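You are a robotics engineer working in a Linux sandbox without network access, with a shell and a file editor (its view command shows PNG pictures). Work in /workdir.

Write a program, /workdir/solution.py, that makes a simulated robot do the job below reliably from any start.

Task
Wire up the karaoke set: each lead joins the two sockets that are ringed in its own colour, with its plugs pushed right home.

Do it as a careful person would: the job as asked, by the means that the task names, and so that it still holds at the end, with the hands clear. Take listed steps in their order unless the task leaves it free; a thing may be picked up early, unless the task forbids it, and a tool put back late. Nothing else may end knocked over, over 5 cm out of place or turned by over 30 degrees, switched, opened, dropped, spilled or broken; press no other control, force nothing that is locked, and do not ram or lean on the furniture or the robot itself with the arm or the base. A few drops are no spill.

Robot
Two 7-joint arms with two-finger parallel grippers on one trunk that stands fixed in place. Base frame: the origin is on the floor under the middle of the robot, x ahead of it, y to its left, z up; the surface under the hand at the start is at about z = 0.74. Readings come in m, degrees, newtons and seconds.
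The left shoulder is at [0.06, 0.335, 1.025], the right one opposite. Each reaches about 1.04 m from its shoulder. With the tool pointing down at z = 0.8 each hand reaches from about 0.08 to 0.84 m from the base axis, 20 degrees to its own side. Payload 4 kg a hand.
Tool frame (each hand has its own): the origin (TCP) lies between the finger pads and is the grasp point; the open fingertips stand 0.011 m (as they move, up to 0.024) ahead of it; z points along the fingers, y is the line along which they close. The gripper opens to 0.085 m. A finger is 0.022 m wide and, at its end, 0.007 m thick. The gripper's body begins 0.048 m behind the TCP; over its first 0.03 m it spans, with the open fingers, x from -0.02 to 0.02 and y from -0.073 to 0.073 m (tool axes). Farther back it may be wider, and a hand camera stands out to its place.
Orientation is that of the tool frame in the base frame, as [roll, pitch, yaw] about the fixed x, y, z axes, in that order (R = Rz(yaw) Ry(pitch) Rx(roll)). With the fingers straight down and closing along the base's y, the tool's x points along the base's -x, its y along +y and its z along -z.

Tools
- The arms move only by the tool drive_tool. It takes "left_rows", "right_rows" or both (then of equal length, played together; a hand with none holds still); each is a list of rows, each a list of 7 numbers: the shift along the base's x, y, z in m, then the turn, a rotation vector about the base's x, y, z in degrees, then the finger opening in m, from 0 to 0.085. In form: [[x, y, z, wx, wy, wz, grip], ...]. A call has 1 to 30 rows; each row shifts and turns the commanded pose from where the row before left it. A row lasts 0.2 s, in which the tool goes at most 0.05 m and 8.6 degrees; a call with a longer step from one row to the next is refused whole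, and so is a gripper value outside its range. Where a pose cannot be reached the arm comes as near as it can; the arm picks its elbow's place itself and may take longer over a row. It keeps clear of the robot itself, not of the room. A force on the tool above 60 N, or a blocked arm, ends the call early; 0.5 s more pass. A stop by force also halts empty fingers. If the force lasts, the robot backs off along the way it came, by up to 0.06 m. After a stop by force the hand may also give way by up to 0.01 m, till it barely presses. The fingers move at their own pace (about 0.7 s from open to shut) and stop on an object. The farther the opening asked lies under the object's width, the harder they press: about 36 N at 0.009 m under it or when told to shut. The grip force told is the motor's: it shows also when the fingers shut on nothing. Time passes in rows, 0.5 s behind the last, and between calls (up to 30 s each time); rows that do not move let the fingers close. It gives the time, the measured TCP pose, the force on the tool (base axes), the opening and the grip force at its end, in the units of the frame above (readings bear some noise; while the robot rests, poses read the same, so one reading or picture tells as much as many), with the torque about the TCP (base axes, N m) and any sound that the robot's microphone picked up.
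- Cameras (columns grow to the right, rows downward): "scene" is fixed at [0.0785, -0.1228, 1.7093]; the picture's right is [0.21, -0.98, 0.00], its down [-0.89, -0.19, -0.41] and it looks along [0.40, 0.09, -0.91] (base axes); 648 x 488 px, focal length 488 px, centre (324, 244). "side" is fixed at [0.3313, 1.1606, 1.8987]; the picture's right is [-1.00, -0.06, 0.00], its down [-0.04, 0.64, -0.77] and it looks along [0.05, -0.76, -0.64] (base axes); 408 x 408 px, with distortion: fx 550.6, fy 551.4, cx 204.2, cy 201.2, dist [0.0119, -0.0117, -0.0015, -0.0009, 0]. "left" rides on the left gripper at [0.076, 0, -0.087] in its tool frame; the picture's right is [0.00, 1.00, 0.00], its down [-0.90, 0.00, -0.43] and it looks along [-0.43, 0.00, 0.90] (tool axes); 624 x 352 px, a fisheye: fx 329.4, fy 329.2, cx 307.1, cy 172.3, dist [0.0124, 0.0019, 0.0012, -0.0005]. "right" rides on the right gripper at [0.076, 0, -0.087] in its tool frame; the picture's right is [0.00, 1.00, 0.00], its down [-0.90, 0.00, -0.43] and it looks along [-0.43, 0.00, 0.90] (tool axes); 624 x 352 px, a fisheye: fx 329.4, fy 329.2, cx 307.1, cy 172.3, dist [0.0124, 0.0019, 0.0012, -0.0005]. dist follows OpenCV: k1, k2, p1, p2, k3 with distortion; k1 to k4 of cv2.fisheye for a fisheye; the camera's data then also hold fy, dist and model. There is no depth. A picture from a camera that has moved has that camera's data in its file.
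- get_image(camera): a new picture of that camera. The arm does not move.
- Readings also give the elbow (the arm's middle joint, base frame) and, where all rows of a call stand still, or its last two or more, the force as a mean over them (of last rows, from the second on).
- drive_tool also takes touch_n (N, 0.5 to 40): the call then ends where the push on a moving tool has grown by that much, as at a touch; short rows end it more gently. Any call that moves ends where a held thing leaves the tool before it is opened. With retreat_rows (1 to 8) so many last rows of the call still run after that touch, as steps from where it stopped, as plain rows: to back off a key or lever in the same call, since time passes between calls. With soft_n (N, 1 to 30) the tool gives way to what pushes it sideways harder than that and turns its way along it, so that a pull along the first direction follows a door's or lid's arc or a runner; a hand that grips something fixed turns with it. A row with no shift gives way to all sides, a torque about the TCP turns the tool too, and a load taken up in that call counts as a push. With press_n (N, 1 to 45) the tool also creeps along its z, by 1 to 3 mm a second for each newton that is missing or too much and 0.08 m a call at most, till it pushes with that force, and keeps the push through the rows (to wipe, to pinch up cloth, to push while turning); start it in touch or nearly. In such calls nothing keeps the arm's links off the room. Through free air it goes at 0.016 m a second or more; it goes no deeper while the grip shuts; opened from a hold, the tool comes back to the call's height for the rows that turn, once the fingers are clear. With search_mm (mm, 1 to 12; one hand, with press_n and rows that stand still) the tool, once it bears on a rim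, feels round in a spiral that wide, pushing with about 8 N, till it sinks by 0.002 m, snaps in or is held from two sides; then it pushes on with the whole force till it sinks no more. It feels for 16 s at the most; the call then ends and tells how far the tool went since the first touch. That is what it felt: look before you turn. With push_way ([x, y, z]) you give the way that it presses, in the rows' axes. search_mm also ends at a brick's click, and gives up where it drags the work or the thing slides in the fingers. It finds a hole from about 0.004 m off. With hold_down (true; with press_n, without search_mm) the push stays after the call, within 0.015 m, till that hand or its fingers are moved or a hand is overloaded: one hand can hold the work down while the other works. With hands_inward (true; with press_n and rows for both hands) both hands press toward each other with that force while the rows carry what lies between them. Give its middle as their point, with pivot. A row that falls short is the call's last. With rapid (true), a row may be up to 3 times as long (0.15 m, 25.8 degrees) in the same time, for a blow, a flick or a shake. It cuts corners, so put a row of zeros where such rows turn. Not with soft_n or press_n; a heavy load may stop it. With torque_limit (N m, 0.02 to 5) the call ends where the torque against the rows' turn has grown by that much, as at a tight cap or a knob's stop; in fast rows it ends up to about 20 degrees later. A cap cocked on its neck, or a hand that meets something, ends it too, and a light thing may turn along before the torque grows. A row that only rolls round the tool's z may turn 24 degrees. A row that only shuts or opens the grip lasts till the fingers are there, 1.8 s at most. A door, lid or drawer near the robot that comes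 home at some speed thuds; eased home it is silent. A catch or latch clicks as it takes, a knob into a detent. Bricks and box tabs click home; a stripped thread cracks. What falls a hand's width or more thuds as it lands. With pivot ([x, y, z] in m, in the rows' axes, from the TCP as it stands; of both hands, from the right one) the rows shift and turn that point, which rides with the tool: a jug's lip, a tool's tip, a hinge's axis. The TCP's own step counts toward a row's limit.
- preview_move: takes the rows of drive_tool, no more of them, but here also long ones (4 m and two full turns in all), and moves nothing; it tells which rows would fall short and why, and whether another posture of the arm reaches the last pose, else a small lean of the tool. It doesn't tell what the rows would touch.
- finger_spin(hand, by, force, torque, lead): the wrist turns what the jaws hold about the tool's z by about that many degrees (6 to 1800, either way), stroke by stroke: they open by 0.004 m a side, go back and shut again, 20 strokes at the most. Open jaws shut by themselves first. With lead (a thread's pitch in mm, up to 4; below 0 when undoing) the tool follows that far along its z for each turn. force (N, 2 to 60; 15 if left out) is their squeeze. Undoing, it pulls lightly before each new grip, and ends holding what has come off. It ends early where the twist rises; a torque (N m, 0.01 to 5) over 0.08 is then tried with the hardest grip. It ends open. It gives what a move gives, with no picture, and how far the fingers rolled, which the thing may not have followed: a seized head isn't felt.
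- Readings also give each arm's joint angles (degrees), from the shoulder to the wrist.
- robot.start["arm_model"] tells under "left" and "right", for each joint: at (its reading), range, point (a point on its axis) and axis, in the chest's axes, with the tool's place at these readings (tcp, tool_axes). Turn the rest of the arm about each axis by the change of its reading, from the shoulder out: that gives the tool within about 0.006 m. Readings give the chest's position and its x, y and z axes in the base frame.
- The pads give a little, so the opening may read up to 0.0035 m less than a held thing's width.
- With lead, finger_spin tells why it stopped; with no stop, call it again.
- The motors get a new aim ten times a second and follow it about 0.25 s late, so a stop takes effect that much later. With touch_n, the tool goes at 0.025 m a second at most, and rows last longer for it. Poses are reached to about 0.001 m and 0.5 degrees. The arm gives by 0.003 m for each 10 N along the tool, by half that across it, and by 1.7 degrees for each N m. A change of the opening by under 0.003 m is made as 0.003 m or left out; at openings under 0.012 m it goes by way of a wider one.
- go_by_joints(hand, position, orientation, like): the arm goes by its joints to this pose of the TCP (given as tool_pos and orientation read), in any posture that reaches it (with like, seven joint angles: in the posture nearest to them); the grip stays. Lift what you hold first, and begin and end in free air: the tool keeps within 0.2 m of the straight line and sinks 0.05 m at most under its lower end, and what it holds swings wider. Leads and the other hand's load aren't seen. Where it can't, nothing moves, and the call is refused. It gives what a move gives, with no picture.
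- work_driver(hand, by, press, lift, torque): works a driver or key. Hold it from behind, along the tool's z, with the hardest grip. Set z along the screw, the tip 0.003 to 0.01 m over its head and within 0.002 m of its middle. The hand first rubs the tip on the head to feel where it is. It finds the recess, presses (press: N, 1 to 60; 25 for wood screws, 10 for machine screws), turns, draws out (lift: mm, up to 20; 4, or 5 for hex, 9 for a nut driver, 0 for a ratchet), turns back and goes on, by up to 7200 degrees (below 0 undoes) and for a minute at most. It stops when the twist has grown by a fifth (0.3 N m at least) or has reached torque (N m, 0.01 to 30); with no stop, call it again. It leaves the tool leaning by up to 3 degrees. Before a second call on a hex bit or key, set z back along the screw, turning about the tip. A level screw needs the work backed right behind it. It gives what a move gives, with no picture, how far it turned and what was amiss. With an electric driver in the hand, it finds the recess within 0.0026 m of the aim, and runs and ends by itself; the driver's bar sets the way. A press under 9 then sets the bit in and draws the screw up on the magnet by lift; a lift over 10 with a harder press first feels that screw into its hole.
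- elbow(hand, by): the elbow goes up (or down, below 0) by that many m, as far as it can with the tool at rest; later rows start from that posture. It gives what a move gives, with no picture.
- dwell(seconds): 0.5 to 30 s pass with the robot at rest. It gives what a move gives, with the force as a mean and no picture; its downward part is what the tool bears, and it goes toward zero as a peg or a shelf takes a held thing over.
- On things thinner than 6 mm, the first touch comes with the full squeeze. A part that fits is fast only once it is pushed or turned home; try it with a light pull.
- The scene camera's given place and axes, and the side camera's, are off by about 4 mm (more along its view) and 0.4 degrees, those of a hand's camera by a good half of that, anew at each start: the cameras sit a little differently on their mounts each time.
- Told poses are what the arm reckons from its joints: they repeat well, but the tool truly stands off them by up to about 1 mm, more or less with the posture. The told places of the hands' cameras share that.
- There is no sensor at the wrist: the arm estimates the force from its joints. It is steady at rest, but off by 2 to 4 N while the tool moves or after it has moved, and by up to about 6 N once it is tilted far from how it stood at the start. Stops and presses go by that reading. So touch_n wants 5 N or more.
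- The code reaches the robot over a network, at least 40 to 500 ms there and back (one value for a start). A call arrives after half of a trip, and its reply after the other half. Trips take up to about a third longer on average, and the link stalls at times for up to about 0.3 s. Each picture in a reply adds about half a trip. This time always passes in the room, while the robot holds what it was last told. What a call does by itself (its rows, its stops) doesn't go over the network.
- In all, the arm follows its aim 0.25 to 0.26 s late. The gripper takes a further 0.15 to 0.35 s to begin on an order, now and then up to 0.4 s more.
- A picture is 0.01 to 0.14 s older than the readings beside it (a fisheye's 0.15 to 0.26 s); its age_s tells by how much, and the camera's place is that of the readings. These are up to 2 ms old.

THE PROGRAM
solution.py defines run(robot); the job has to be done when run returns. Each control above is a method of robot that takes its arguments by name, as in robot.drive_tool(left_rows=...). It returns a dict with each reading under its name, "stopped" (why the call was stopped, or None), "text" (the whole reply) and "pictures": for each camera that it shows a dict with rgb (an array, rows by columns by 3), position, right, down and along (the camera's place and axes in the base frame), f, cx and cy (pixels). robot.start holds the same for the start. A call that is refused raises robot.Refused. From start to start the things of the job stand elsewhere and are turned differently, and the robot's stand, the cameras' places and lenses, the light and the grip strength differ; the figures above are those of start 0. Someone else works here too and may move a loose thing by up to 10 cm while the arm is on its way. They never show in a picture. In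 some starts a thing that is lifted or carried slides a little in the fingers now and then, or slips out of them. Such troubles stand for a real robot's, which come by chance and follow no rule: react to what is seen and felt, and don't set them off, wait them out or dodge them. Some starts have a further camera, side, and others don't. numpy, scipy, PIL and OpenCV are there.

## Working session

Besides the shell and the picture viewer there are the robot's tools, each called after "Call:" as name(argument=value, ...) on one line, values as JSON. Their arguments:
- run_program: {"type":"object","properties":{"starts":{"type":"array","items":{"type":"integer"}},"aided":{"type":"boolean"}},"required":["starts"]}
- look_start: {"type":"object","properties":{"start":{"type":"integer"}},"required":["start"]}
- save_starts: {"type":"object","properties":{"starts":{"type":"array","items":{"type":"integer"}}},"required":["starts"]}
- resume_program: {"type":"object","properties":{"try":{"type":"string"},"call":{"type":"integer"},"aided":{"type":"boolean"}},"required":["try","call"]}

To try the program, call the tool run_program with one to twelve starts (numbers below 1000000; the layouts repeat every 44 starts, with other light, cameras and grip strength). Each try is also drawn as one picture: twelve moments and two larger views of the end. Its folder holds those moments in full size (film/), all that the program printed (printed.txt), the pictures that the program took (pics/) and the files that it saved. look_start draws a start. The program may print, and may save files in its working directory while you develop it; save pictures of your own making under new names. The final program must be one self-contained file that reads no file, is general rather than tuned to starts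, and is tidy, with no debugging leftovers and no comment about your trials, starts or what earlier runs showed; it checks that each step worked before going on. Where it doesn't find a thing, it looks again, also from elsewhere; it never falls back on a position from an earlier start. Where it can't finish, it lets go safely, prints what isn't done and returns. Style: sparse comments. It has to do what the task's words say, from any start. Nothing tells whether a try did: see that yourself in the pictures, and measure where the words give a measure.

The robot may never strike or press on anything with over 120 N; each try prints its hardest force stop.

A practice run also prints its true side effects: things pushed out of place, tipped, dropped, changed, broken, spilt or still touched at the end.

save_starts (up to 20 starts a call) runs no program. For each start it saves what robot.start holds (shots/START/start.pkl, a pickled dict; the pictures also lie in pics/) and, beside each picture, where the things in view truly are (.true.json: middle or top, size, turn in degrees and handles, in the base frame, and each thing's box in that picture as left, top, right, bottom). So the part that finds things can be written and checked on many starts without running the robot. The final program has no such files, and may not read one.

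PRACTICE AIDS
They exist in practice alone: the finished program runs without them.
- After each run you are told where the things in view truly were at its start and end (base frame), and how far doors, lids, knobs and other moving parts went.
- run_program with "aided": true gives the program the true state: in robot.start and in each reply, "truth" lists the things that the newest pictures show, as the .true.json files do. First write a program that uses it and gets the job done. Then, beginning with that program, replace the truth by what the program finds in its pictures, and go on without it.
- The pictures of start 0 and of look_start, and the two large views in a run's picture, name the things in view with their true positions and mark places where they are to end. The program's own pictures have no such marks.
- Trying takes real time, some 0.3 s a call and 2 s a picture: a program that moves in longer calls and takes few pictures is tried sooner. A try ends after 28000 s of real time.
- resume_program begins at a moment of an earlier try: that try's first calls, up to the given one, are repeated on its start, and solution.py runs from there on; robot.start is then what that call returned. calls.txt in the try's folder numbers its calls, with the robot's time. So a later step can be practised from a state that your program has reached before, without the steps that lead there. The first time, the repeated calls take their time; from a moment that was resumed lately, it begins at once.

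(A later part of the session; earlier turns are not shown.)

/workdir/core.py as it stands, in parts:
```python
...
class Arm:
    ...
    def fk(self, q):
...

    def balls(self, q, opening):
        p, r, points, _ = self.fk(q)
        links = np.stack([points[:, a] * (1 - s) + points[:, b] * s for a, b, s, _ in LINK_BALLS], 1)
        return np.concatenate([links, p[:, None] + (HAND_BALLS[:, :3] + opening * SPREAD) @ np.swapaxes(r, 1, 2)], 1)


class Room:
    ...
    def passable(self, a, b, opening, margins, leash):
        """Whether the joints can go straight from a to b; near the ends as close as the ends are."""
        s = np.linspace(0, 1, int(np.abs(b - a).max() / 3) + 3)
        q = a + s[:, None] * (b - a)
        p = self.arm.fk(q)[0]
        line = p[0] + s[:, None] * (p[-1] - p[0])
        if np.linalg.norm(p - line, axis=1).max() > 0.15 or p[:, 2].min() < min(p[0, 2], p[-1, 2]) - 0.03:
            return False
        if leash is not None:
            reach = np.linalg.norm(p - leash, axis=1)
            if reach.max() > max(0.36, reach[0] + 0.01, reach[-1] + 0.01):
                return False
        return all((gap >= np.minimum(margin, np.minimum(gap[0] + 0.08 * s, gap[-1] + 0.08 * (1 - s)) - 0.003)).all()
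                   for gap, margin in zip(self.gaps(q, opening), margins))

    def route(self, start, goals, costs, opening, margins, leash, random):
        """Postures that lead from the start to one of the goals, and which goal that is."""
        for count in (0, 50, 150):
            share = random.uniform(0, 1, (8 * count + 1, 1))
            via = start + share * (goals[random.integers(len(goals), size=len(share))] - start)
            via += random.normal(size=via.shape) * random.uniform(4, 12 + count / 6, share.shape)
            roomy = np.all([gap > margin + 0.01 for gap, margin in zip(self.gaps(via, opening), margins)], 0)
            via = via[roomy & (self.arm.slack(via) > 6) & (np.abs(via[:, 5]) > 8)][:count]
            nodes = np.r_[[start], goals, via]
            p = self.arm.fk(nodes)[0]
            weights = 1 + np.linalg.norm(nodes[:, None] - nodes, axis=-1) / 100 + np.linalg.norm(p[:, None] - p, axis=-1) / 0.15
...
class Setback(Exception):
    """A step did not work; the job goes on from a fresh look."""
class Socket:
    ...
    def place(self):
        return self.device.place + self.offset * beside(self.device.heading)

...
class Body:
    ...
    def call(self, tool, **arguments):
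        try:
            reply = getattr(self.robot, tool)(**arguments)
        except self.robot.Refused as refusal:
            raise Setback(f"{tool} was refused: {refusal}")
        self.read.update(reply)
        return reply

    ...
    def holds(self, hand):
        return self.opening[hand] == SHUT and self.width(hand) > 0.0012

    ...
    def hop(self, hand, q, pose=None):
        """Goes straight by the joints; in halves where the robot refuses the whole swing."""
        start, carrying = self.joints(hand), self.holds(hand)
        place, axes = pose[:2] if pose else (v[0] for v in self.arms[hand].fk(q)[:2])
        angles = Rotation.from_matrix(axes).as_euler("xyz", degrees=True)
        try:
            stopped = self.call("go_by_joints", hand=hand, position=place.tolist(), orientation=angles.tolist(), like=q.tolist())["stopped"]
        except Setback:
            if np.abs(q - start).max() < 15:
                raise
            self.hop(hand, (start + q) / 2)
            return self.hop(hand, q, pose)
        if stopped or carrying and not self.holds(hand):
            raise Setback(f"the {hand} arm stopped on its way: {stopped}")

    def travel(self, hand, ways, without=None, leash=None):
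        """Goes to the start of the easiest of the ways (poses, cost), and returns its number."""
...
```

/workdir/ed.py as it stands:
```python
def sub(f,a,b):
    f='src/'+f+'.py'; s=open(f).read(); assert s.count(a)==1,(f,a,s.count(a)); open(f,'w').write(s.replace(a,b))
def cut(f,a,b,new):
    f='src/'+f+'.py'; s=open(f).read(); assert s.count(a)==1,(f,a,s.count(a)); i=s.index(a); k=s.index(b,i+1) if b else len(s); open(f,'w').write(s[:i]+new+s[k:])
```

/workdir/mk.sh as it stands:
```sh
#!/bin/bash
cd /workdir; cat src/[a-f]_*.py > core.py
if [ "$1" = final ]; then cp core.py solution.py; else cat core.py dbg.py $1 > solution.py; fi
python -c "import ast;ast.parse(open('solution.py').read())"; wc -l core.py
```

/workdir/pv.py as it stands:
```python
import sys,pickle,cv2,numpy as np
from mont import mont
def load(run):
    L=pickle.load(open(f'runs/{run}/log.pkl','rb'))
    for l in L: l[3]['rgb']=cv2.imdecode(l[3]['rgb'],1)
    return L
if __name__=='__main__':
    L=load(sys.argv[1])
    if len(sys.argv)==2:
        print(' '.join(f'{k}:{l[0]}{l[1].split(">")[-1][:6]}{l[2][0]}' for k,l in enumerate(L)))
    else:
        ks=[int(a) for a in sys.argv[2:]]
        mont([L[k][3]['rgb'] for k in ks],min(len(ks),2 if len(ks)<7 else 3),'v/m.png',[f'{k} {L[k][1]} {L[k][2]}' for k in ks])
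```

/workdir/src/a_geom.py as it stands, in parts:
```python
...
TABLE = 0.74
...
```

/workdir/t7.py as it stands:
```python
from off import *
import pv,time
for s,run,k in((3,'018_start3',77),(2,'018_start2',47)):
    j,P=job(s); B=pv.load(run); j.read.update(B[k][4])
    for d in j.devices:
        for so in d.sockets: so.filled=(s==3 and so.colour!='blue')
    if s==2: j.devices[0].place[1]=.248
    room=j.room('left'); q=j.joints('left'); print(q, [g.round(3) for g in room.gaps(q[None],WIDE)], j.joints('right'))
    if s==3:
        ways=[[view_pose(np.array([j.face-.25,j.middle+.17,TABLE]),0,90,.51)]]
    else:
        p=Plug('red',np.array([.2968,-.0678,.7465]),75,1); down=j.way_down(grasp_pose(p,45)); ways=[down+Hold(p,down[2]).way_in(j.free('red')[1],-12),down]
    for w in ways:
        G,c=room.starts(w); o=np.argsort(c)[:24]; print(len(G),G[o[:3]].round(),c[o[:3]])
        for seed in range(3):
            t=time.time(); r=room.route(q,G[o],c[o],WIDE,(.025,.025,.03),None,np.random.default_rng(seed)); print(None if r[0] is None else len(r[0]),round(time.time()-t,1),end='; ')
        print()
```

```bash
cd /workdir; python - <<'EOF'
from ed import *
cut('b_arm','        line = p[0] + s[:, None]','        if leash is not None','''        if (p < (0.17, -0.6, TABLE)).any() or (p > (0.8, 0.4, 1.4)).any() or self.arm.swing(a, b) > 0.25:
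            return False
''')
sub('b_arm','''    def balls(self''','''    def swing(self, a, b):
        """How far the tool strays from the straight line as the joints go from a to b; sinking counts five times."""
        p = self.fk(np.linspace(a, b, 15))[0]
        return max(np.linalg.norm(p - np.linspace(p[0], p[-1], 15), axis=1).max(), 5 * (min(p[0, 2], p[-1, 2]) - p[:, 2].min()))

    def balls(self''')
cut('b_arm','        for count in (0, 50, 150):','            roomy','''        for count in (0, 60, 150, 300, 300):
            share = random.beta(0.6, 0.6, (8 * count + 1, 1))
            via = start + share * (goals[random.integers(len(goals), size=len(share))] - start)
            via += random.normal(size=via.shape) * random.uniform(4, 15 + count / 10, share.shape)
''')
sub('e_bot','''        try:
            stopped = self.call("go_by_joints", hand=hand, position=place.tolist(), orientation=angles.tolist(), like=q.tolist())["stopped"]
        except Setback:
            if np.abs(q - start).max() < 15:
                raise
            self.hop(hand, (start + q) / 2)
            return self.hop(hand, q, pose)
        if stopped or carrying and not self.holds(hand):
            raise Setback(f"the {hand} arm stopped on its way: {stopped}")
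''','''        reply = None
        if self.arms[hand].swing(start, q) < 0.15:
            try:
                reply = self.call("go_by_joints", hand=hand, position=place.tolist(), orientation=angles.tolist(), like=q.tolist())
            except Setback:
                if np.abs(q - start).max() < 15:
                    raise
        if reply is None:
            self.hop(hand, (start + q) / 2)
            self.hop(hand, q, pose)
        elif reply["stopped"] or carrying and not self.holds(hand):
            raise Setback(f"the {hand} arm lost its load or was stopped: {reply['stopped']}")
''')
EOF
./mk.sh; python t8.py; python t8.py; python t7.py | grep ';'
```

```text
1184 core.py
220 hops [  5 150  59   5   1] time mean 0.26 max 6.6 len 121.0 [ 0.175 -0.453  0.793] [0.778 0.265 1.269]
220 hops [  5 150  59   5   1] time mean 0.25 max 7.0 len 121.0 [ 0.175 -0.453  0.793] [0.778 0.265 1.269]
None 4.1; None 3.3; 4 4.7; 
2 3.3; 3 5.6; 3 5.9; 
2 2.9; 2 0.7; 3 6.1; 
```

```bash
cd /workdir; ls; wc -l src/*; cat mk.sh; cat src/a_geom.py src/b_arm.py
```

```text
bench.pkl
core.py
data.py
dbg.py
e1.py
e2.py
e3.py
e4.py
ed.py
ex2.py
exlib.py
lg.sh
lib.py
mk.sh
mont.py
off.py
pics
pv.py
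runs
sh.py
shots
solution.py
src
st.py
start0
t1.py
t2.py
t3.py
t4.py
t5.py
t6.py
t7.py
t8.py
tp.py
tpv.py
tv.py
v
   77 src/a_geom.py
  194 src/b_arm.py
  253 src/c_see.py
  125 src/d_set.py
  121 src/e_bot.py
  414 src/f_job.py
 1184 total
#!/bin/bash
cd /workdir; cat src/[a-f]_*.py > core.py
if [ "$1" = final ]; then cp core.py solution.py; else cat core.py dbg.py $1 > solution.py; fi
python -c "import ast;ast.parse(open('solution.py').read())"; wc -l core.py
"""Wires up the karaoke set: each lead is plugged into the two sockets of its colour."""
import cv2
import numpy as np
from scipy import ndimage
from scipy.sparse.csgraph import dijkstra
from scipy.spatial.transform import Rotation

UP = np.array([0.0, 0.0, 1.0])
HANDS = ("left", "right")
TABLE = 0.74
SOCKET_Z = TABLE + 0.042
COLOURS = ("yellow", "white", "red", "blue")
PIN = {"yellow": 0.010, "white": 0.010, "red": 0.010, "blue": 0.030}
RADIUS = {"yellow": 0.0065, "white": 0.0065, "red": 0.0065, "blue": 0.0075}
BODY = 0.028
DEPTH = 0.15
CABLE_RADIUS = 0.002
WIDE, AJAR, SHUT = 0.085, 0.03, 0.0
ROLLS = (0, -12, 12, -24, 24, -36, 36)
CAMERA = np.array([0.076, 0.0, -0.087])


# ---------------------------------------------------------------- geometry

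def unit(v):
    v = np.asarray(v, float)
    return v / np.linalg.norm(v, axis=-1, keepdims=True)


def wrap(degrees):
    return (degrees + 180.0) % 360.0 - 180.0


def ahead(heading):
    return np.array([np.cos(np.radians(heading)), np.sin(np.radians(heading)), 0.0])


def beside(heading):
    return ahead(heading + 90.0)


def heading_of(v):
    return float(np.degrees(np.arctan2(v[1], v[0])))


def turn(axis, degrees):
    return Rotation.from_rotvec(np.asarray(axis) * np.radians(degrees)).as_matrix()


def turn_between(a, b):
    return Rotation.from_matrix(b @ np.swapaxes(a, -1, -2)).as_rotvec(degrees=True)


def hand_axes(heading, tilt, roll=0.0):
    """Fingers tilted from straight down toward the heading, the camera on that side."""
    a, t = ahead(heading), np.radians(tilt)
    z, x = a * np.sin(t) - UP * np.cos(t), a * np.cos(t) + UP * np.sin(t)
    return turn(a, roll) @ np.column_stack([x, np.cross(z, x), z])


def between(a, b, step=0.04, degrees=12.0):
    """Poses (place, axes, opening) from after a up to b."""
    w = turn_between(a[1], b[1])
    n = int(max(1, np.ceil(np.linalg.norm(b[0] - a[0]) / step), np.ceil(np.linalg.norm(w) / degrees)))
    return [(a[0] + (b[0] - a[0]) * k / n, turn(w, k / n) @ a[1], b[2]) for k in range(1, n + 1)]


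def shifted(pose, by, opening=None):
    return pose[0] + by, pose[1], pose[2] if opening is None else opening


def grid(*axes):
    return np.stack(np.meshgrid(*axes, indexing="ij"), -1).reshape(-1, len(axes))


def span(half, step):
    return np.arange(-round(half / step), round(half / step) + 1) * step

# ---------------------------------------------------------------- arms

# Balls that cover the shut hand, in the tool frame: x, y, z, radius; and their shift as it opens.
HAND_BALLS = np.array([
    [0, 0.004, 0.012, 0.013], [0, -0.004, 0.012, 0.013],
    [0, 0.030, -0.030, 0.022], [0, -0.030, -0.030, 0.022],
    [0, 0.040, -0.060, 0.022], [0, -0.040, -0.060, 0.022],
    [0, 0, -0.090, 0.042], [0, 0, -0.130, 0.046],
    [0.082, 0, -0.098, 0.024], [-0.045, 0, -0.110, 0.028],
    [0.062, 0.028, -0.155, 0.022], [0.062, -0.028, -0.155, 0.022]])
SPREAD = np.r_[[[0, side * y, z] for y, z in ((0.5, -0.12), (0.28, -0.08), (0.12, 0)) for side in (1, -1)], np.zeros((6, 3))]
# Balls along the links: first joint, second joint, share of the way, radius.
LINK_BALLS = [(1, 3, 0.25, 0.06), (1, 3, 0.5, 0.055), (1, 3, 0.75, 0.06), (1, 3, 1.0, 0.068),
              (3, 5, 0.3, 0.055), (3, 5, 0.65, 0.05), (3, 5, 1.0, 0.06),
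              (5, 6, 0.4, 0.048), (5, 6, 0.8, 0.048)]
RADII = np.r_[[b[3] for b in LINK_BALLS], HAND_BALLS[:, 3]]
SWIVELS = np.radians(np.arange(-90, 91, 6.0))


def about(axis, angles):
    k = np.array([[0, -axis[2], axis[1]], [axis[2], 0, -axis[0]], [-axis[1], axis[0], 0]])
    return np.eye(3) + np.sin(angles)[:, None, None] * k + (1 - np.cos(angles))[:, None, None] * (k @ k)


class Arm:
    """Kinematics of one arm; joint angles come in rows, in degrees."""

    def __init__(self, model, origin, axes):
        self.limits = np.array(model["range"], float)
        self.points = np.array(model["point"]) @ axes + origin
        self.axes = unit(np.array(model["axis"]) @ axes)
        self.tcp = np.array(model["tcp"]) @ axes + origin
        self.tool = Rotation.from_matrix((np.array(model["tool_axes"]) @ axes).T).as_matrix()
        self.tcp, self.tool, self.points, self.axes = (v[0] for v in self.fk(-np.array(model["at"])))
        self.signs = np.sign(self.axes[:, 1] + self.axes[:, 2])

    def fk(self, q):
        q = np.radians(np.atleast_2d(q))
        r, t = np.tile(np.eye(3), (len(q), 1, 1)), np.zeros((len(q), 3))
        points, axes = [], []
        for i in range(7):
            points.append(r @ self.points[i] + t)
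            axes.append(r @ self.axes[i])
            r = r @ about(self.axes[i], q[:, i])
            t = points[-1] - r @ self.points[i]
        return r @ self.tcp + t, r @ self.tool, np.stack(points, 1), np.stack(axes, 1)

    def track(self, q, pose, rounds=3):
        """The least joint motion to the pose, as the controller makes it, and what is left over."""
        for k in range(rounds + 1):
            p, r, points, axes = self.fk(q)
            e = np.c_[pose[0] - p, 0.3 * np.radians(turn_between(r, pose[1]))]
            if k == rounds:
                return q, np.linalg.norm(e, axis=1)
            jt = np.concatenate([np.cross(axes, p[:, None] - points), 0.3 * axes], 2)
            dq = jt @ np.linalg.solve(np.swapaxes(jt, 1, 2) @ jt + 2e-5 * np.eye(6), e[..., None])
            q = q + np.clip(np.degrees(dq[..., 0]), -15, 15)

    def postures(self, pose):
        """Joint angles for the pose, for every place of the elbow and both ways of the wrist."""
        shoulder = self.points[1]
        upper, fore, hand = self.points[3, 2] - shoulder[2], self.points[5, 2] - self.points[3, 2], self.tcp[2] - self.points[5, 2]
        reach = pose[0] - hand * pose[1][:, 2] - shoulder
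        d = np.linalg.norm(reach)
        if not upper - fore + 0.05 < d < upper + fore - 0.005:
            return np.zeros((0, 7))
        u = reach / d
        v = unit(UP - u[2] * u)
        c = (upper ** 2 + d ** 2 - fore ** 2) / (2 * upper * d)
        e1 = u * c + np.sqrt(1 - c * c) * (np.outer(np.cos(SWIVELS), v) + np.outer(np.sin(SWIVELS), np.cross(u, v)))
        r, angles = np.tile(np.eye(3), (len(e1), 1, 1)), []
        for link in (e1, (reach - upper * e1) / fore, np.tile(pose[1][:, 2], (len(e1), 1))):
            f = np.einsum("nji,nj->ni", r, link)
            angles += [np.arctan2(f[:, 1], f[:, 0]), np.arccos(np.clip(f[:, 2], -1, 1))]
            r = r @ about(UP, angles[-2]) @ about((0, 1, 0), angles[-1])
        m = np.swapaxes(r, 1, 2) @ pose[1] @ self.tool.T
        q = np.degrees(np.column_stack(angles + [np.arctan2(m[:, 1, 0], m[:, 0, 0])])) * self.signs
        q = np.r_[q, q * [1, 1, 1, 1, 1, -1, 1] + [0, 0, 0, 0, 180, 0, 180]]
        q, miss = self.track(wrap(q), pose, 2)
        return q[(miss < 0.002) & (self.slack(q) > 1.0)]

    def slack(self, q):
        q = np.atleast_2d(q)
        room = np.minimum(q - self.limits[:, 0], self.limits[:, 1] - q)
        return (room * [1, 1, 1, 2.5, 1, 1, 1]).min(1)

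    def swing(self, a, b):
        """How far the tool strays from the straight line as the joints go from a to b; sinking counts five times."""
        p = self.fk(np.linspace(a, b, 15))[0]
        return max(np.linalg.norm(p - np.linspace(p[0], p[-1], 15), axis=1).max(), 5 * (min(p[0, 2], p[-1, 2]) - p[:, 2].min()))

    def balls(self, q, opening):
        p, r, points, _ = self.fk(q)
        links = np.stack([points[:, a] * (1 - s) + points[:, b] * s for a, b, s, _ in LINK_BALLS], 1)
        return np.concatenate([links, p[:, None] + (HAND_BALLS[:, :3] + opening * SPREAD) @ np.swapaxes(r, 1, 2)], 1)


class Room:
    """What an arm has to keep clear of: boxes, the table, the wall on the right, the robot itself."""

    def __init__(self, arm, boxes, wall, other):
        self.arm, self.wall, self.other = arm, wall, other
        self.boxes = [(centre, turn(UP, heading), half) for centre, heading, half in boxes]

    def gaps(self, q, opening):
        """The least gaps of the links, of the hand and of the fingertips."""
        c = self.arm.balls(q, opening)
        d = np.minimum(c[..., 1] - self.wall, c[..., 2] - TABLE)
        d = np.minimum(d, np.hypot(c[..., 0], c[..., 1]) - 0.08)
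        for centre, axes, half in self.boxes:
            local = np.abs((c - centre) @ axes) - half
            d = np.minimum(d, np.linalg.norm(np.maximum(local, 0), axis=-1) + np.minimum(local.max(-1), 0))
        apart = np.linalg.norm(c[:, :, None] - self.other, axis=-1) - RADII - 0.02
        d = np.minimum(d, apart.min(-1))
        own = np.linalg.norm(c[:, 6:, None] - (self.arm.points[1] - np.outer([0, 0.1, 0.2], UP)), axis=-1) - 0.065
        d[:, 6:] = np.minimum(d[:, 6:], own.min(-1))
        d = d - RADII
        n = len(LINK_BALLS)
        return d[:, :n].min(1), d[:, n + 2:].min(1), d[:, n:n + 2].min(1)

    def cost(self, q, opening):
        links, hand, tips = self.gaps(q, opening)
        slack = self.arm.slack(q)
        cost = (np.maximum(0.06 - links, 0) / 0.02) ** 2 + (np.maximum(0.015 - hand, 0) / 0.008) ** 2
        cost += (np.maximum(20 - slack, 0) / 8) ** 2 + (q[:, 2] / 70) ** 2
        cost += 3 * np.exp(-(q[:, 5] / 15) ** 2) * np.sin(np.radians(q[:, 4])) ** 2
        return np.where((links < 0.015) | (hand < 0.002) | (tips < -0.001) | (slack < 4), np.inf, cost)

    def follow(self, q, poses):
        """For each posture at the first pose, the worst cost on straight moves through the others."""
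        q, worst = q.copy(), np.zeros(len(q))
        for pose in (p for a, b in zip(poses, poses[1:]) for p in between(a, b)):
            live = np.isfinite(worst)
            if not live.any():
                break
            q[live], miss = self.arm.track(q[live], pose)
            worst[live] = np.where(miss < 0.002, np.maximum(worst[live], self.cost(q[live], pose[2])), np.inf)
        return worst

    def starts(self, poses, onward=None):
        """Postures at the first pose from which straight moves reach the others, and what each costs."""
        q = self.arm.postures(poses[0])
        cost = self.cost(q, poses[0][2]) if len(q) else np.zeros(0)
        live = np.isfinite(cost)
        cost[live] = np.maximum(cost[live], (onward or self).follow(q[live], poses))
        return q[np.isfinite(cost)], cost[np.isfinite(cost)]

    def effort(self, poses):
        return self.starts(poses)[1].min(initial=np.inf)

    def passable(self, a, b, opening, margins, leash):
        """Whether the joints can go straight from a to b; near the ends as close as the ends are."""
        s = np.linspace(0, 1, int(np.abs(b - a).max() / 3) + 3)
        q = a + s[:, None] * (b - a)
        p = self.arm.fk(q)[0]
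        if (p < (0.17, -0.6, TABLE)).any() or (p > (0.8, 0.4, 1.4)).any() or self.arm.swing(a, b) > 0.25:
            return False
        if leash is not None:
            reach = np.linalg.norm(p - leash, axis=1)
            if reach.max() > max(0.36, reach[0] + 0.01, reach[-1] + 0.01):
                return False
        return all((gap >= np.minimum(margin, np.minimum(gap[0] + 0.08 * s, gap[-1] + 0.08 * (1 - s)) - 0.003)).all()
                   for gap, margin in zip(self.gaps(q, opening), margins))

    def route(self, start, goals, costs, opening, margins, leash, random):
        """Postures that lead from the start to one of the goals, and which goal that is."""
        for count in (0, 60, 150, 300, 300):
            share = random.beta(0.6, 0.6, (8 * count + 1, 1))
            via = start + share * (goals[random.integers(len(goals), size=len(share))] - start)
            via += random.normal(size=via.shape) * random.uniform(4, 15 + count / 10, share.shape)
            roomy = np.all([gap > margin + 0.01 for gap, margin in zip(self.gaps(via, opening), margins)], 0)
            via = via[roomy & (self.arm.slack(via) > 6) & (np.abs(via[:, 5]) > 8)][:count]
            nodes = np.r_[[start], goals, via]
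            p = self.arm.fk(nodes)[0]
            weights = 1 + np.linalg.norm(nodes[:, None] - nodes, axis=-1) / 100 + np.linalg.norm(p[:, None] - p, axis=-1) / 0.15
            weights[1:len(goals) + 1] = 0
            good = set()
            for _ in range(40 + 3 * count):
                far, back = dijkstra(weights, indices=0, return_predecessors=True)
                totals = far[1:len(goals) + 1] + costs
                if not totals.min() < (np.inf if count else costs.min() + 9):
                    break
                path = [int(totals.argmin()) + 1]
                while path[0]:
                    path.insert(0, int(back[path[0]]))
                for i, j in zip(path, path[1:]):
                    if (i, j) not in good and not self.passable(nodes[i], nodes[j], opening, margins, leash):
                        weights[i, j] = 0
                        break
                    good.add((i, j))
                else:
                    return nodes[path[1:]], path[-1] - 1
        return None, None
```

```bash
cd /workdir; cat src/c_see.py src/d_set.py
```

```text
# ---------------------------------------------------------------- seeing

# Red and blue against green, in log colours, for each of COLOURS.
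RING_TINTS = np.array([[0.08, -0.9], [-0.06, -0.02], [0.8, -0.14], [-0.47, 0.5]])


def lookup(image, columns, rows, outside):
    shape = columns.shape
    pad = -columns.size % 1024
    u, v = (np.pad(c.ravel(), (0, pad)).reshape(-1, 1024).astype(np.float32) for c in (columns, rows))
    out = cv2.remap(image, u, v, cv2.INTER_LINEAR, borderValue=(outside,) * 4)
    return out.reshape((-1,) + image.shape[2:])[:columns.size].reshape(shape + image.shape[2:])


def peaks(score, size, least, most):
    spots = np.argwhere((score == ndimage.maximum_filter(score, size)) & (score > least))
    return sorted(map(tuple, spots), key=lambda s: -score[s])[:most]


class View:
    """A picture of a hand's fisheye camera, in log colours."""

    def __init__(self, picture, open_hand=True):
        self.eye = np.array(picture["position"], float)
        self.axes = np.array([picture[k] for k in ("right", "down", "along")], float)
        self.lens = picture
        self.image = np.log(cv2.GaussianBlur(picture["rgb"].astype(np.float32), (0, 0), 0.6) + 8)
        if open_hand:
            rows, columns = np.indices(self.image.shape[:2])
            u, v = np.abs(columns - picture["cx"]) / picture["f"], (rows - picture["cy"]) / picture["f"]
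            self.image[(u > 0.28) & (v > np.clip(u - 0.335, 0.115, 0.3))] = 0.0

    def at(self, points):
        """The colour at each point; very dark where the picture does not show it."""
        x, y, z = np.moveaxis(((points - self.eye) @ self.axes.T).astype(np.float32), -1, 0)
        r = np.hypot(x, y) + 1e-9
        angle = np.arctan2(r, z)
        scale = angle * np.polyval(np.r_[self.lens["dist"][::-1], 1.0], angle ** 2) / r
        return lookup(self.image, self.lens["cx"] + self.lens["f"] * scale * x,
                      self.lens["cy"] + self.lens["fy"] * scale * y, 0.0)

    def finger_offset(self):
        """How far the camera sits to the right of the plane midway between the nearly shut fingers."""
        edges = np.abs(cv2.Sobel(self.image.mean(-1), cv2.CV_32F, 1, 0))
        middles = self.lens["cx"] + span(18, 0.25)
        c, v, u = np.meshgrid(middles, self.lens["cy"] + np.arange(15, 90), np.arange(5, 45), indexing="ij")
        left, right = (np.sqrt(lookup(edges, c + side * u, v, 0.0)) for side in (-1, 1))
        score = (left * right).sum((1, 2)) / np.sqrt((left ** 2).sum((1, 2)) * (right ** 2).sum((1, 2)))
        return float(self.lens["cx"] - middles[score.argmax()]) * 0.118 / self.lens["f"]

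    def onto(self, point, z):
        """Where the point seems to lie on the level z."""
        return self.eye + (point - self.eye) * (z - self.eye[2]) / (point[2] - self.eye[2])

    def ring_fit(self, places, heading, n):
        """How much like a socket's ring each place is, and the ring's colour."""
        angles = (np.arange(n) + 0.5) * 2 * np.pi / n
        circle = np.outer(np.cos(angles), beside(heading)) + np.outer(np.sin(angles), UP)
        seen = self.at(places[:, None] + np.r_[0.0075 * circle, 0.0145 * circle, np.zeros((1, 3))])
        panel = np.median(seen[:, n:2 * n], 1)
        tint = seen[:, :n].mean(1) - panel
        level = np.einsum("nkc,nc->nk", seen - panel[:, None], unit(tint + 1e-6))
        ring, rim = level[:, :n], level[:, n:2 * n]
        score = ring.mean(1) - ring.std(1) - rim.mean(1) - 0.5 * rim.std(1) + 0.5 * (ring.mean(1) - level[:, -1])
        likely = (np.abs(panel[:, 0] - panel[:, 2]) < 0.5) & (seen.min((1, 2)) > 1.5) & (tint.max(1) > 0.3)
        return np.where(likely, score / (np.linalg.norm(tint, axis=1) + 0.4), 0.0), panel + tint

    def rings(self, low, high):
        """Rings at socket height between two corners: (score, colour, place), best first."""
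        xs, ys = np.arange(low[0], high[0], 0.0015), np.arange(low[1], high[1], 0.003)
        places = grid(xs, ys, [SOCKET_Z])
        inside = (self.at(places)[:, 0] > 1.5) & (places[:, 0] > self.eye[0] + 0.01)
        score = np.zeros(len(places))
        if inside.any():
            score[inside] = np.max([self.ring_fit(places[inside], h, 8)[0] for h in (-25, 0, 25)], 0)
        found = []
        for i, j in peaks(score.reshape(len(xs), len(ys)), (15, 9), 0.3, 24):
            near = np.array([xs[i], ys[j], SOCKET_Z]) + grid(span(0.004, 0.0004), span(0.004, 0.0004), [0])
            fit, tints = max((self.ring_fit(near, h, 16) for h in (-25, 0, 25)), key=lambda f: f[0].max())
            weight = np.maximum(fit - 0.8 * fit.max(), 0)
            r, g, b = tints[fit.argmax()]
            off = np.linalg.norm(RING_TINTS - [r - g, max(b - g, -1.0)], axis=1)
            if fit.max() > 0.45 and off.min() < 0.5 and max(r, g, b) > 4.2:
                found.append((float(fit.max()), COLOURS[off.argmin()], weight @ near / weight.sum()))
        return sorted(found, key=lambda f: -f[0])

    def panel_heading(self, socket, left, right):
        """The heading at which the top edge and the lettering of a low panel come out level."""
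        points = grid(np.linspace(right + 0.005, left - 0.005, 48), np.arange(0.011, 0.046, 0.0007))
        best = 0.0
        for half, step in ((45.0, 1.0), (1.6, 0.2)):
            tries = best + span(half, step)
            seen = self.at(np.array([socket + points @ [beside(h), UP] for h in tries]))
            rise = np.diff(seen.mean(-1).reshape(len(tries), 48, -1), axis=2)
            score = (np.clip(rise, -0.15, 0.15).mean(1) ** 2).sum(1)
            best = tries[score.argmax()]
        weight = np.maximum(score - 0.95 * score.max(), 0)
        return float(weight @ tries / weight.sum())


def strip(back, front, near, far, step=0.0015):
    """Points to the left of a plug's axis, measured from the middle of its body."""
    return grid(np.linspace(back, front, int((front - back) / step) + 2), np.linspace(near, far, int((far - near) / step) + 2))


def both(points):
    return np.r_[points, points * [1, -1]]


class Plug:
    """A plug seen from above: the middle of its body and the way its pin points."""

    def __init__(self, colour, middle, heading, score):
        self.colour, self.middle, self.heading, self.score = colour, middle, wrap(heading), score
        self.front = middle + BODY / 2 * ahead(heading)
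        self.pose = np.r_[middle[:2], heading]

    def covers(self, point):
        along, across = (point - self.middle) @ ahead(self.heading), (point - self.middle) @ beside(self.heading)
        return -0.03 < along < BODY / 2 + PIN[self.colour] and abs(across) < 0.008


class Plan:
    """One level of a view, seen from above: how strongly each lead's colour stands out from the table."""

    def __init__(self, view, low, high, z, step=0.001):
        self.view, self.low, self.z, self.step = view, np.array(low[:2]), z, step
        xs, ys = np.arange(low[0], high[0], step), np.arange(low[1], high[1], step)
        seen = view.at(grid(xs, ys, [z])).reshape(len(xs), len(ys), 3)
        shown = cv2.erode((seen[..., 0] > 2.0).astype(np.float32), np.ones((3, 3)))
        warmth, green = (seen[..., 0] + seen[..., 1]) / 2 - seen[..., 2], seen[..., 1] - seen[..., 0]
        wood = (warmth > 0.15) & (np.abs(green) < 0.3) & (seen[..., 1] > 3.5)
        table = np.median(seen[wood], 0) if wood.any() else np.full(3, 4.4)
        for blur, slack in ((0.03, 1.8), (0.015, 1.2)):
            d = seen - table
            wood = ((np.abs(d[..., 1] + 0.1 * slack) < 0.35 * slack) & (np.abs(d[..., 0] - d[..., 1]) < 0.15 * slack)
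                    & (np.abs(d[..., 2] - d[..., 1]) < 0.15 * slack)).astype(np.float32)
            size = (int(blur / step) * 2 + 1,) * 2
            share, total = (cv2.blur(cv2.blur(m, size), size) for m in (wood, d * wood[..., None]))
            table = table + total / (share[..., None] + 0.02)
        r, g, b = np.moveaxis(np.exp(seen - table).astype(np.float32), -1, 0)
        warm = (r + g) / 2
        maps = (np.minimum(np.minimum(r, g) - b, 1.5 * r - 0.6) / 0.75, np.minimum(b - warm + 0.4 * np.maximum(g - 1.1, 0), 2 * r - 1.2),
                (r - g) / 0.7, (b - 2 * r) / 2.0)
        self.maps = {colour: np.clip(m, 0, 1.5) * shown for colour, m in zip(COLOURS, maps)}
        self.maps.update(wood=wood, shown=shown)

    def read(self, name, poses, points):
        """The map at the points of each pose (x, y, heading)."""
        poses = np.atleast_2d(poses)
        c, s = np.cos(np.radians(poses[:, 2:])), np.sin(np.radians(poses[:, 2:]))
        x = poses[:, :1] + c * points[:, 0] - s * points[:, 1]
        y = poses[:, 1:2] + s * points[:, 0] + c * points[:, 1]
        return lookup(self.maps[name], (y - self.low[1]) / self.step, (x - self.low[0]) / self.step, 0.0)

    def plug_fit(self, colour, poses, level):
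        def mean(points):
            return np.clip(self.read(colour, poses, points) / level * 1.6 - 0.2, 0, 1).mean(1)

        r, end, pin = RADIUS[colour], BODY / 2, PIN[colour]
        side, flank = strip(-end + 0.001, end - 0.001, 0.003, r - 0.001), strip(-end, end, r + 0.0015, r + 0.004)
        left, right = mean(side), mean(side * [1, -1])
        body = 0.35 * np.minimum(left, right) + 0.2 * (left + right) + 0.25 * mean(both(strip(-end, end, 0.0005, 0.002)))
        around = 0.7 * mean(both(flank)) + 0.25 * mean(both(strip(end + 0.001, end + 0.005, 0.0035, r)))
        around += 0.15 * mean(both(strip(-end - 0.01, -end - 0.002, 0.005, r + 0.001)))
        cable = mean(both(strip(-end - 0.02, -end - 0.002, 0.0005, 0.0012)))
        beyond = mean(both(strip(end + (pin + 0.002 if colour == "white" else 0.003), end + 0.022, 0.0005, 0.0015)))
        return body * (0.7 + 0.3 * cable) - around - 0.25 * beyond

    def refine(self, colour, pose, level):
        for steps in (grid(span(0.005, 0.001), span(0.002, 0.001), span(10, 2.5)),
                      grid(span(0.0016, 0.0004), span(0.0009, 0.0003), span(4, 1.0))):
            poses = pose + np.c_[steps[:, :2] @ [ahead(pose[2])[:2], beside(pose[2])[:2]], steps[:, 2]]
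            fit = self.plug_fit(colour, poses, level)
            weight = np.maximum(fit - fit.max() + 0.02, 0)
            pose = weight @ poses / weight.sum()
        return Plug(colour, np.r_[pose[:2], self.z], pose[2], float(fit.max()))

    def clutter(self, colour, pose, radius):
        """How much of other cables lies on a piece of a lead or where the fingers come down beside it."""
        zone = both(strip(-0.014, 0.012, 0.0, radius + 0.012))
        own = self.read(colour, pose, zone)[0]
        other = np.max([self.read(c, pose, zone)[0] for c in COLOURS if c != colour], 0)
        return float(np.where(np.abs(zone[:, 1]) > radius + 0.004, np.maximum(own, other) > 0.4, other > 0.4 + 2 * own).mean())

    def shoulder(self, colour, place, heading):
        """How far a plug that sticks in the socket at the place stands out from home; None if none shows."""
        steps = grid(np.arange(-0.006, PIN[colour] + 0.004, 0.0005), span(0.004, 0.0005))
        poses = np.c_[(place - np.outer(BODY + steps[:, 0], ahead(heading)) + np.outer(steps[:, 1], beside(heading)))[:, :2], 0 * steps[:, 0] + heading]
        r = RADIUS[colour]
        level = max(0.45, float(np.percentile(self.read(colour, poses, strip(0.006, 0.012, 0, 0)), 80)))
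        body, behind, flank = (np.clip(self.read(colour, poses, both(points)) / level, 0, 1).mean(1) for points in (
            strip(0.0005, 0.01, 0.003, r - 0.0005), strip(-0.008, -0.0005, 0.005, r), strip(0.0005, 0.01, r + 0.001, r + 0.003)))
        fit = body - 0.7 * behind - 0.5 * flank
        weight = np.maximum(fit - fit.max() + 0.03, 0)
        return float(weight @ steps[:, 0] / weight.sum()) if fit.max() > 0.3 else None

    def cable_fit(self, colour, poses):
        """How much like a cable that runs back from each pose the map is."""
        on, off = (np.minimum(self.read(colour, poses, points), 0.7).mean(1)
                   for points in (both(strip(-0.015, -0.001, 0.0003, 0.001)), both(strip(-0.015, -0.001, 0.005, 0.006))))
        return on - 0.5 * off

    def on_cable(self, colour, pose, doubt):
        """The piece of cable nearest to the pose, and how clear it is."""
        steps = grid(span(doubt, 0.0005), span(24, 3))
        poses = pose + np.c_[np.outer(steps[:, 0], beside(pose[2])[:2]), steps[:, 1]]
        fit = (self.cable_fit(colour, poses) + self.cable_fit(colour, poses + [0, 0, 180])) / 2
        k = (fit - 0.05 * np.abs(steps[:, 0]) / doubt).argmax()
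        return poses[k], fit[k]

    def trace(self, colour, pose, length):
        """Poses every 5 mm along the cable that runs back from the pose."""
        poses, bends = [self.on_cable(colour, pose, 0.005)[0]], span(36, 3)
        while len(poses) * 0.005 < length:
            tries = poses[-1] + np.outer(bends, [0, 0, 1])
            fit = self.cable_fit(colour, tries) - 0.002 * np.abs(bends)
            if fit.max() < 0.08:
                break
            poses.append(tries[fit.argmax()] - 0.005 * ahead(tries[fit.argmax(), 2]))
        return np.array(poses)

    def edge(self, axis, share):
        """Where the wood begins along x or y, if the view shows that."""
        shown, wood = self.maps["shown"].sum(1 - axis), (self.maps["wood"] * self.maps["shown"]).sum(1 - axis)
        k = int(np.cumsum(wood - share * shown).argmin())
        return self.low[axis] + k * self.step if shown[:k].sum() * self.step ** 2 > 0.001 else None

    def plugs(self):
        """The plugs that show in full, best first."""
        found = sorted((p for colour in COLOURS for p in self.candidates(colour)), key=lambda p: -p.score)
        return [p for k, p in enumerate(found) if not any(q.covers(p.middle) for q in found[:k])]

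    def candidates(self, colour):
        blob = cv2.morphologyEx(cv2.GaussianBlur(self.maps[colour], (0, 0), 0.001 / self.step), cv2.MORPH_OPEN,
                                cv2.getStructuringElement(cv2.MORPH_ELLIPSE, (int(0.007 / self.step) | 1,) * 2))
        blob = cv2.GaussianBlur(blob, (0, 0), 0.005 / self.step)
        found = []
        for spot in peaks(blob, int(0.02 / self.step), 0.12, 16):
            pose = np.r_[self.low + self.step * np.array(spot), 0.0]
            level = max(0.45, float(np.percentile(self.read(colour, pose, both(strip(-0.005, 0.005, 0, 0.005))), 65)))
            steps = grid(span(0.008, 0.004), span(175, 7))
            poses = pose + np.c_[steps[:, :1] * np.c_[np.cos(np.radians(steps[:, 1])), np.sin(np.radians(steps[:, 1]))], steps[:, 1]]
            fit = self.plug_fit(colour, poses, level)
            if fit.max() > 0.25:
                pose = poses[fit.argmax()]
                plug = max((self.refine(colour, pose + [0, 0, flip], level) for flip in (0, 180)), key=lambda p: p.score)
                shown = self.read("shown", plug.pose, both(strip(-0.024, 0.018, 0, 0.008, 0.003))).min()
                if plug.score > 0.4 and shown > 0.5:
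                    found.append(plug)
        return found


# ---------------------------------------------------------------- the set

class Setback(Exception):
    """A step did not work; the job goes on from a fresh look."""


class Socket:
    def __init__(self, device, colour, offset):
        self.device, self.colour, self.offset = device, colour, offset
        self.filled = False

    @property
    def place(self):
        return self.device.place + self.offset * beside(self.device.heading)

    def __str__(self):
        return f"the {self.colour} socket of the {self.device.name}"


class Device:
    """A unit of the row. Its place is the middle of its panel, at socket height."""

    def __init__(self, name, half_width, offsets, blocks, push_tilt, push_opening):
        self.name, self.half_width, self.offsets, self.blocks = name, half_width, offsets, blocks
        self.push_tilt, self.push_opening = push_tilt, push_opening
        self.place, self.heading, self.sockets, self.backed, self.pushes = None, 0.0, [], False, 0

    def boxes(self):
        foot, a = np.r_[self.place[:2], TABLE], ahead(self.heading)
        boxes = [(foot + a * (near + far) / 2 + UP * (low + high) / 2, self.heading, np.array([(far - near) / 2, half, (high - low) / 2]))
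                 for near, far, half, low, high in self.blocks]
        return boxes + [(s.place - 0.022 * a, self.heading, np.array([0.022, 0.007, 0.007])) for s in self.sockets if s.filled]

    def hides(self, point):
        return (point - self.place) @ ahead(self.heading) > 0 and abs((point - self.place) @ beside(self.heading)) < self.half_width + 0.03

    def locate(self, view, rings):
        """Takes its pose from rings (socket, place) that the view shows."""
        socket, place = rings[0]
        if len(rings) > 1:
            way = (rings[-1][1] - place) / (rings[-1][0].offset - socket.offset)
            self.heading = heading_of(way) - 90.0
        elif len(self.sockets) == 1:
            self.heading = view.panel_heading(place, self.half_width - socket.offset, -self.half_width - socket.offset)
        self.place = np.mean([place - socket.offset * beside(self.heading) for socket, place in rings], 0)

    def push_path(self, rail):
        """Hand poses that turn it square with one fingertip, following its panel, and slide it to the rail."""
        side = 1.0 if self.heading > 0 else -1.0
        lever, tilt = self.push_opening / 2 + 0.004, np.radians(self.push_tilt)
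        lead = tip_reach(self.push_opening) * np.sin(tilt) + 0.011 * np.cos(tilt)
        height = TABLE + 0.018 + tip_reach(self.push_opening) * np.cos(tilt) + 0.011 * np.sin(tilt)
        spread = (DEPTH ** 2 + 4 * self.half_width ** 2) / 13.5

        def pose(centre, h, press):
            tip = centre - (DEPTH / 2 - press) * ahead(h) + side * lever * beside(h)
            place = tip - lead * ahead(h / 2) - side * lever * beside(h / 2)
            return np.r_[place[:2], height], hand_axes(h / 2, self.push_tilt), self.push_opening

        def corner(h):
            return DEPTH / 2 * ahead(h) - side * self.half_width * beside(h)

        centre = self.place + DEPTH / 2 * ahead(self.heading)
        poses = [shifted(pose(centre, self.heading, -0.04), 0.04 * UP), pose(centre, self.heading, -0.015), pose(centre, self.heading, 0.003)]
        headings = np.linspace(self.heading, 0, int(abs(self.heading) / 3) + 2)
        for before, h in zip(headings, headings[1:]):
            free = centre + ahead(h) * spread / lever * np.radians(abs(before - h))
            centre = free if (free + corner(h))[0] < rail else centre + corner(before) - corner(h)
            poses.append(pose(centre, h, 0.005))
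        return poses + [shifted(poses[-1], ahead(0) * (rail - DEPTH / 2 - centre[0]))]


def karaoke_set():
    """The units from left to right. Blocks: from and to what depth, half width, from and to what height."""
    return [Device("screen", 0.075, [-0.03], [(0, DEPTH, 0.075, 0, 0.074), (0.07, 0.13, 0.0925, 0.08, 0.225)], 40, WIDE),
            Device("player", 0.095, [0.055, 0.0, -0.055], [(0, DEPTH, 0.095, 0, 0.074)], 40, 0.045),
            Device("speaker", 0.0825, [0.054, 0.0, -0.054], [(0, DEPTH, 0.0825, 0, 0.25), (-0.006, 0, 0.065, 0.08, 0.23)], 55, 0.045),
            Device("microphone", 0.04, [0.0], [(0, DEPTH, 0.04, 0, 0.074), (0.07, 0.13, 0.012, 0.07, 0.2),
                                               (0.02, 0.1, 0.03, 0.18, 0.275)], 35, 0.042)]


def tip_reach(opening):
    """How far the fingertips stand ahead of the TCP."""
    return 0.024 - 0.013 * (opening / WIDE) ** 2.5


def pinch_pose(piece, radius, tilt, skew=0.0):
    """The open hand astride a piece of a lead (x, y, heading), its fingers' lowest corners all but on the table."""
    t, across, heading = np.radians(tilt), np.radians(wrap(2 * skew) / 2), piece[2] + skew
    opening = max(0.02, 2 * radius / np.cos(across) + 0.018 * abs(np.tan(across)) + 0.011)
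    place = piece[:2] - ahead(heading)[:2] * 0.024 * np.sin(t)
    return np.r_[place, TABLE + 0.0007 + 0.024 * np.cos(t) + 0.011 * np.sin(t)], hand_axes(heading, tilt), opening


def grasp_pose(plug, tilt):
    """The fingers on the plug's body, their front corners just behind its front."""
    middle = plug.front - ahead(plug.heading) * (0.003 + 0.011 * np.cos(np.radians(tilt)))
    return pinch_pose(np.r_[middle[:2], plug.heading], RADIUS[plug.colour], tilt)


def view_pose(target, heading, elevation, distance):
    axes = hand_axes(heading, 115.5 - elevation)
    return target - axes @ (distance * unit([-0.43, 0, 0.9]) + CAMERA), axes, WIDE


class Hold:
    """How a plug lies in the hand."""

    def __init__(self, plug, pose):
        self.colour = plug.colour
        self.offset = (plug.front - pose[0]) @ pose[1] * [1, 0, 1]
        self.tilt = float(np.degrees(np.arctan2(pose[1][2, 0], -pose[1][2, 2])))
        self.flip = 0.0 if pose[1][:, 0] @ ahead(plug.heading) > 0 else 180.0

    def pose(self, front, heading, roll=0.0):
        axes = hand_axes(heading + self.flip, self.tilt, roll)
        return front - axes @ self.offset, axes, SHUT

    def way_in(self, socket, roll):
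        """Arrival, the pin before the socket, and home."""
        home, a = self.pose(socket.place, socket.device.heading, roll), ahead(socket.device.heading)
        before = shifted(home, -a * (PIN[self.colour] + 0.02))
        return [shifted(before, 0.035 * UP), before, home]
```

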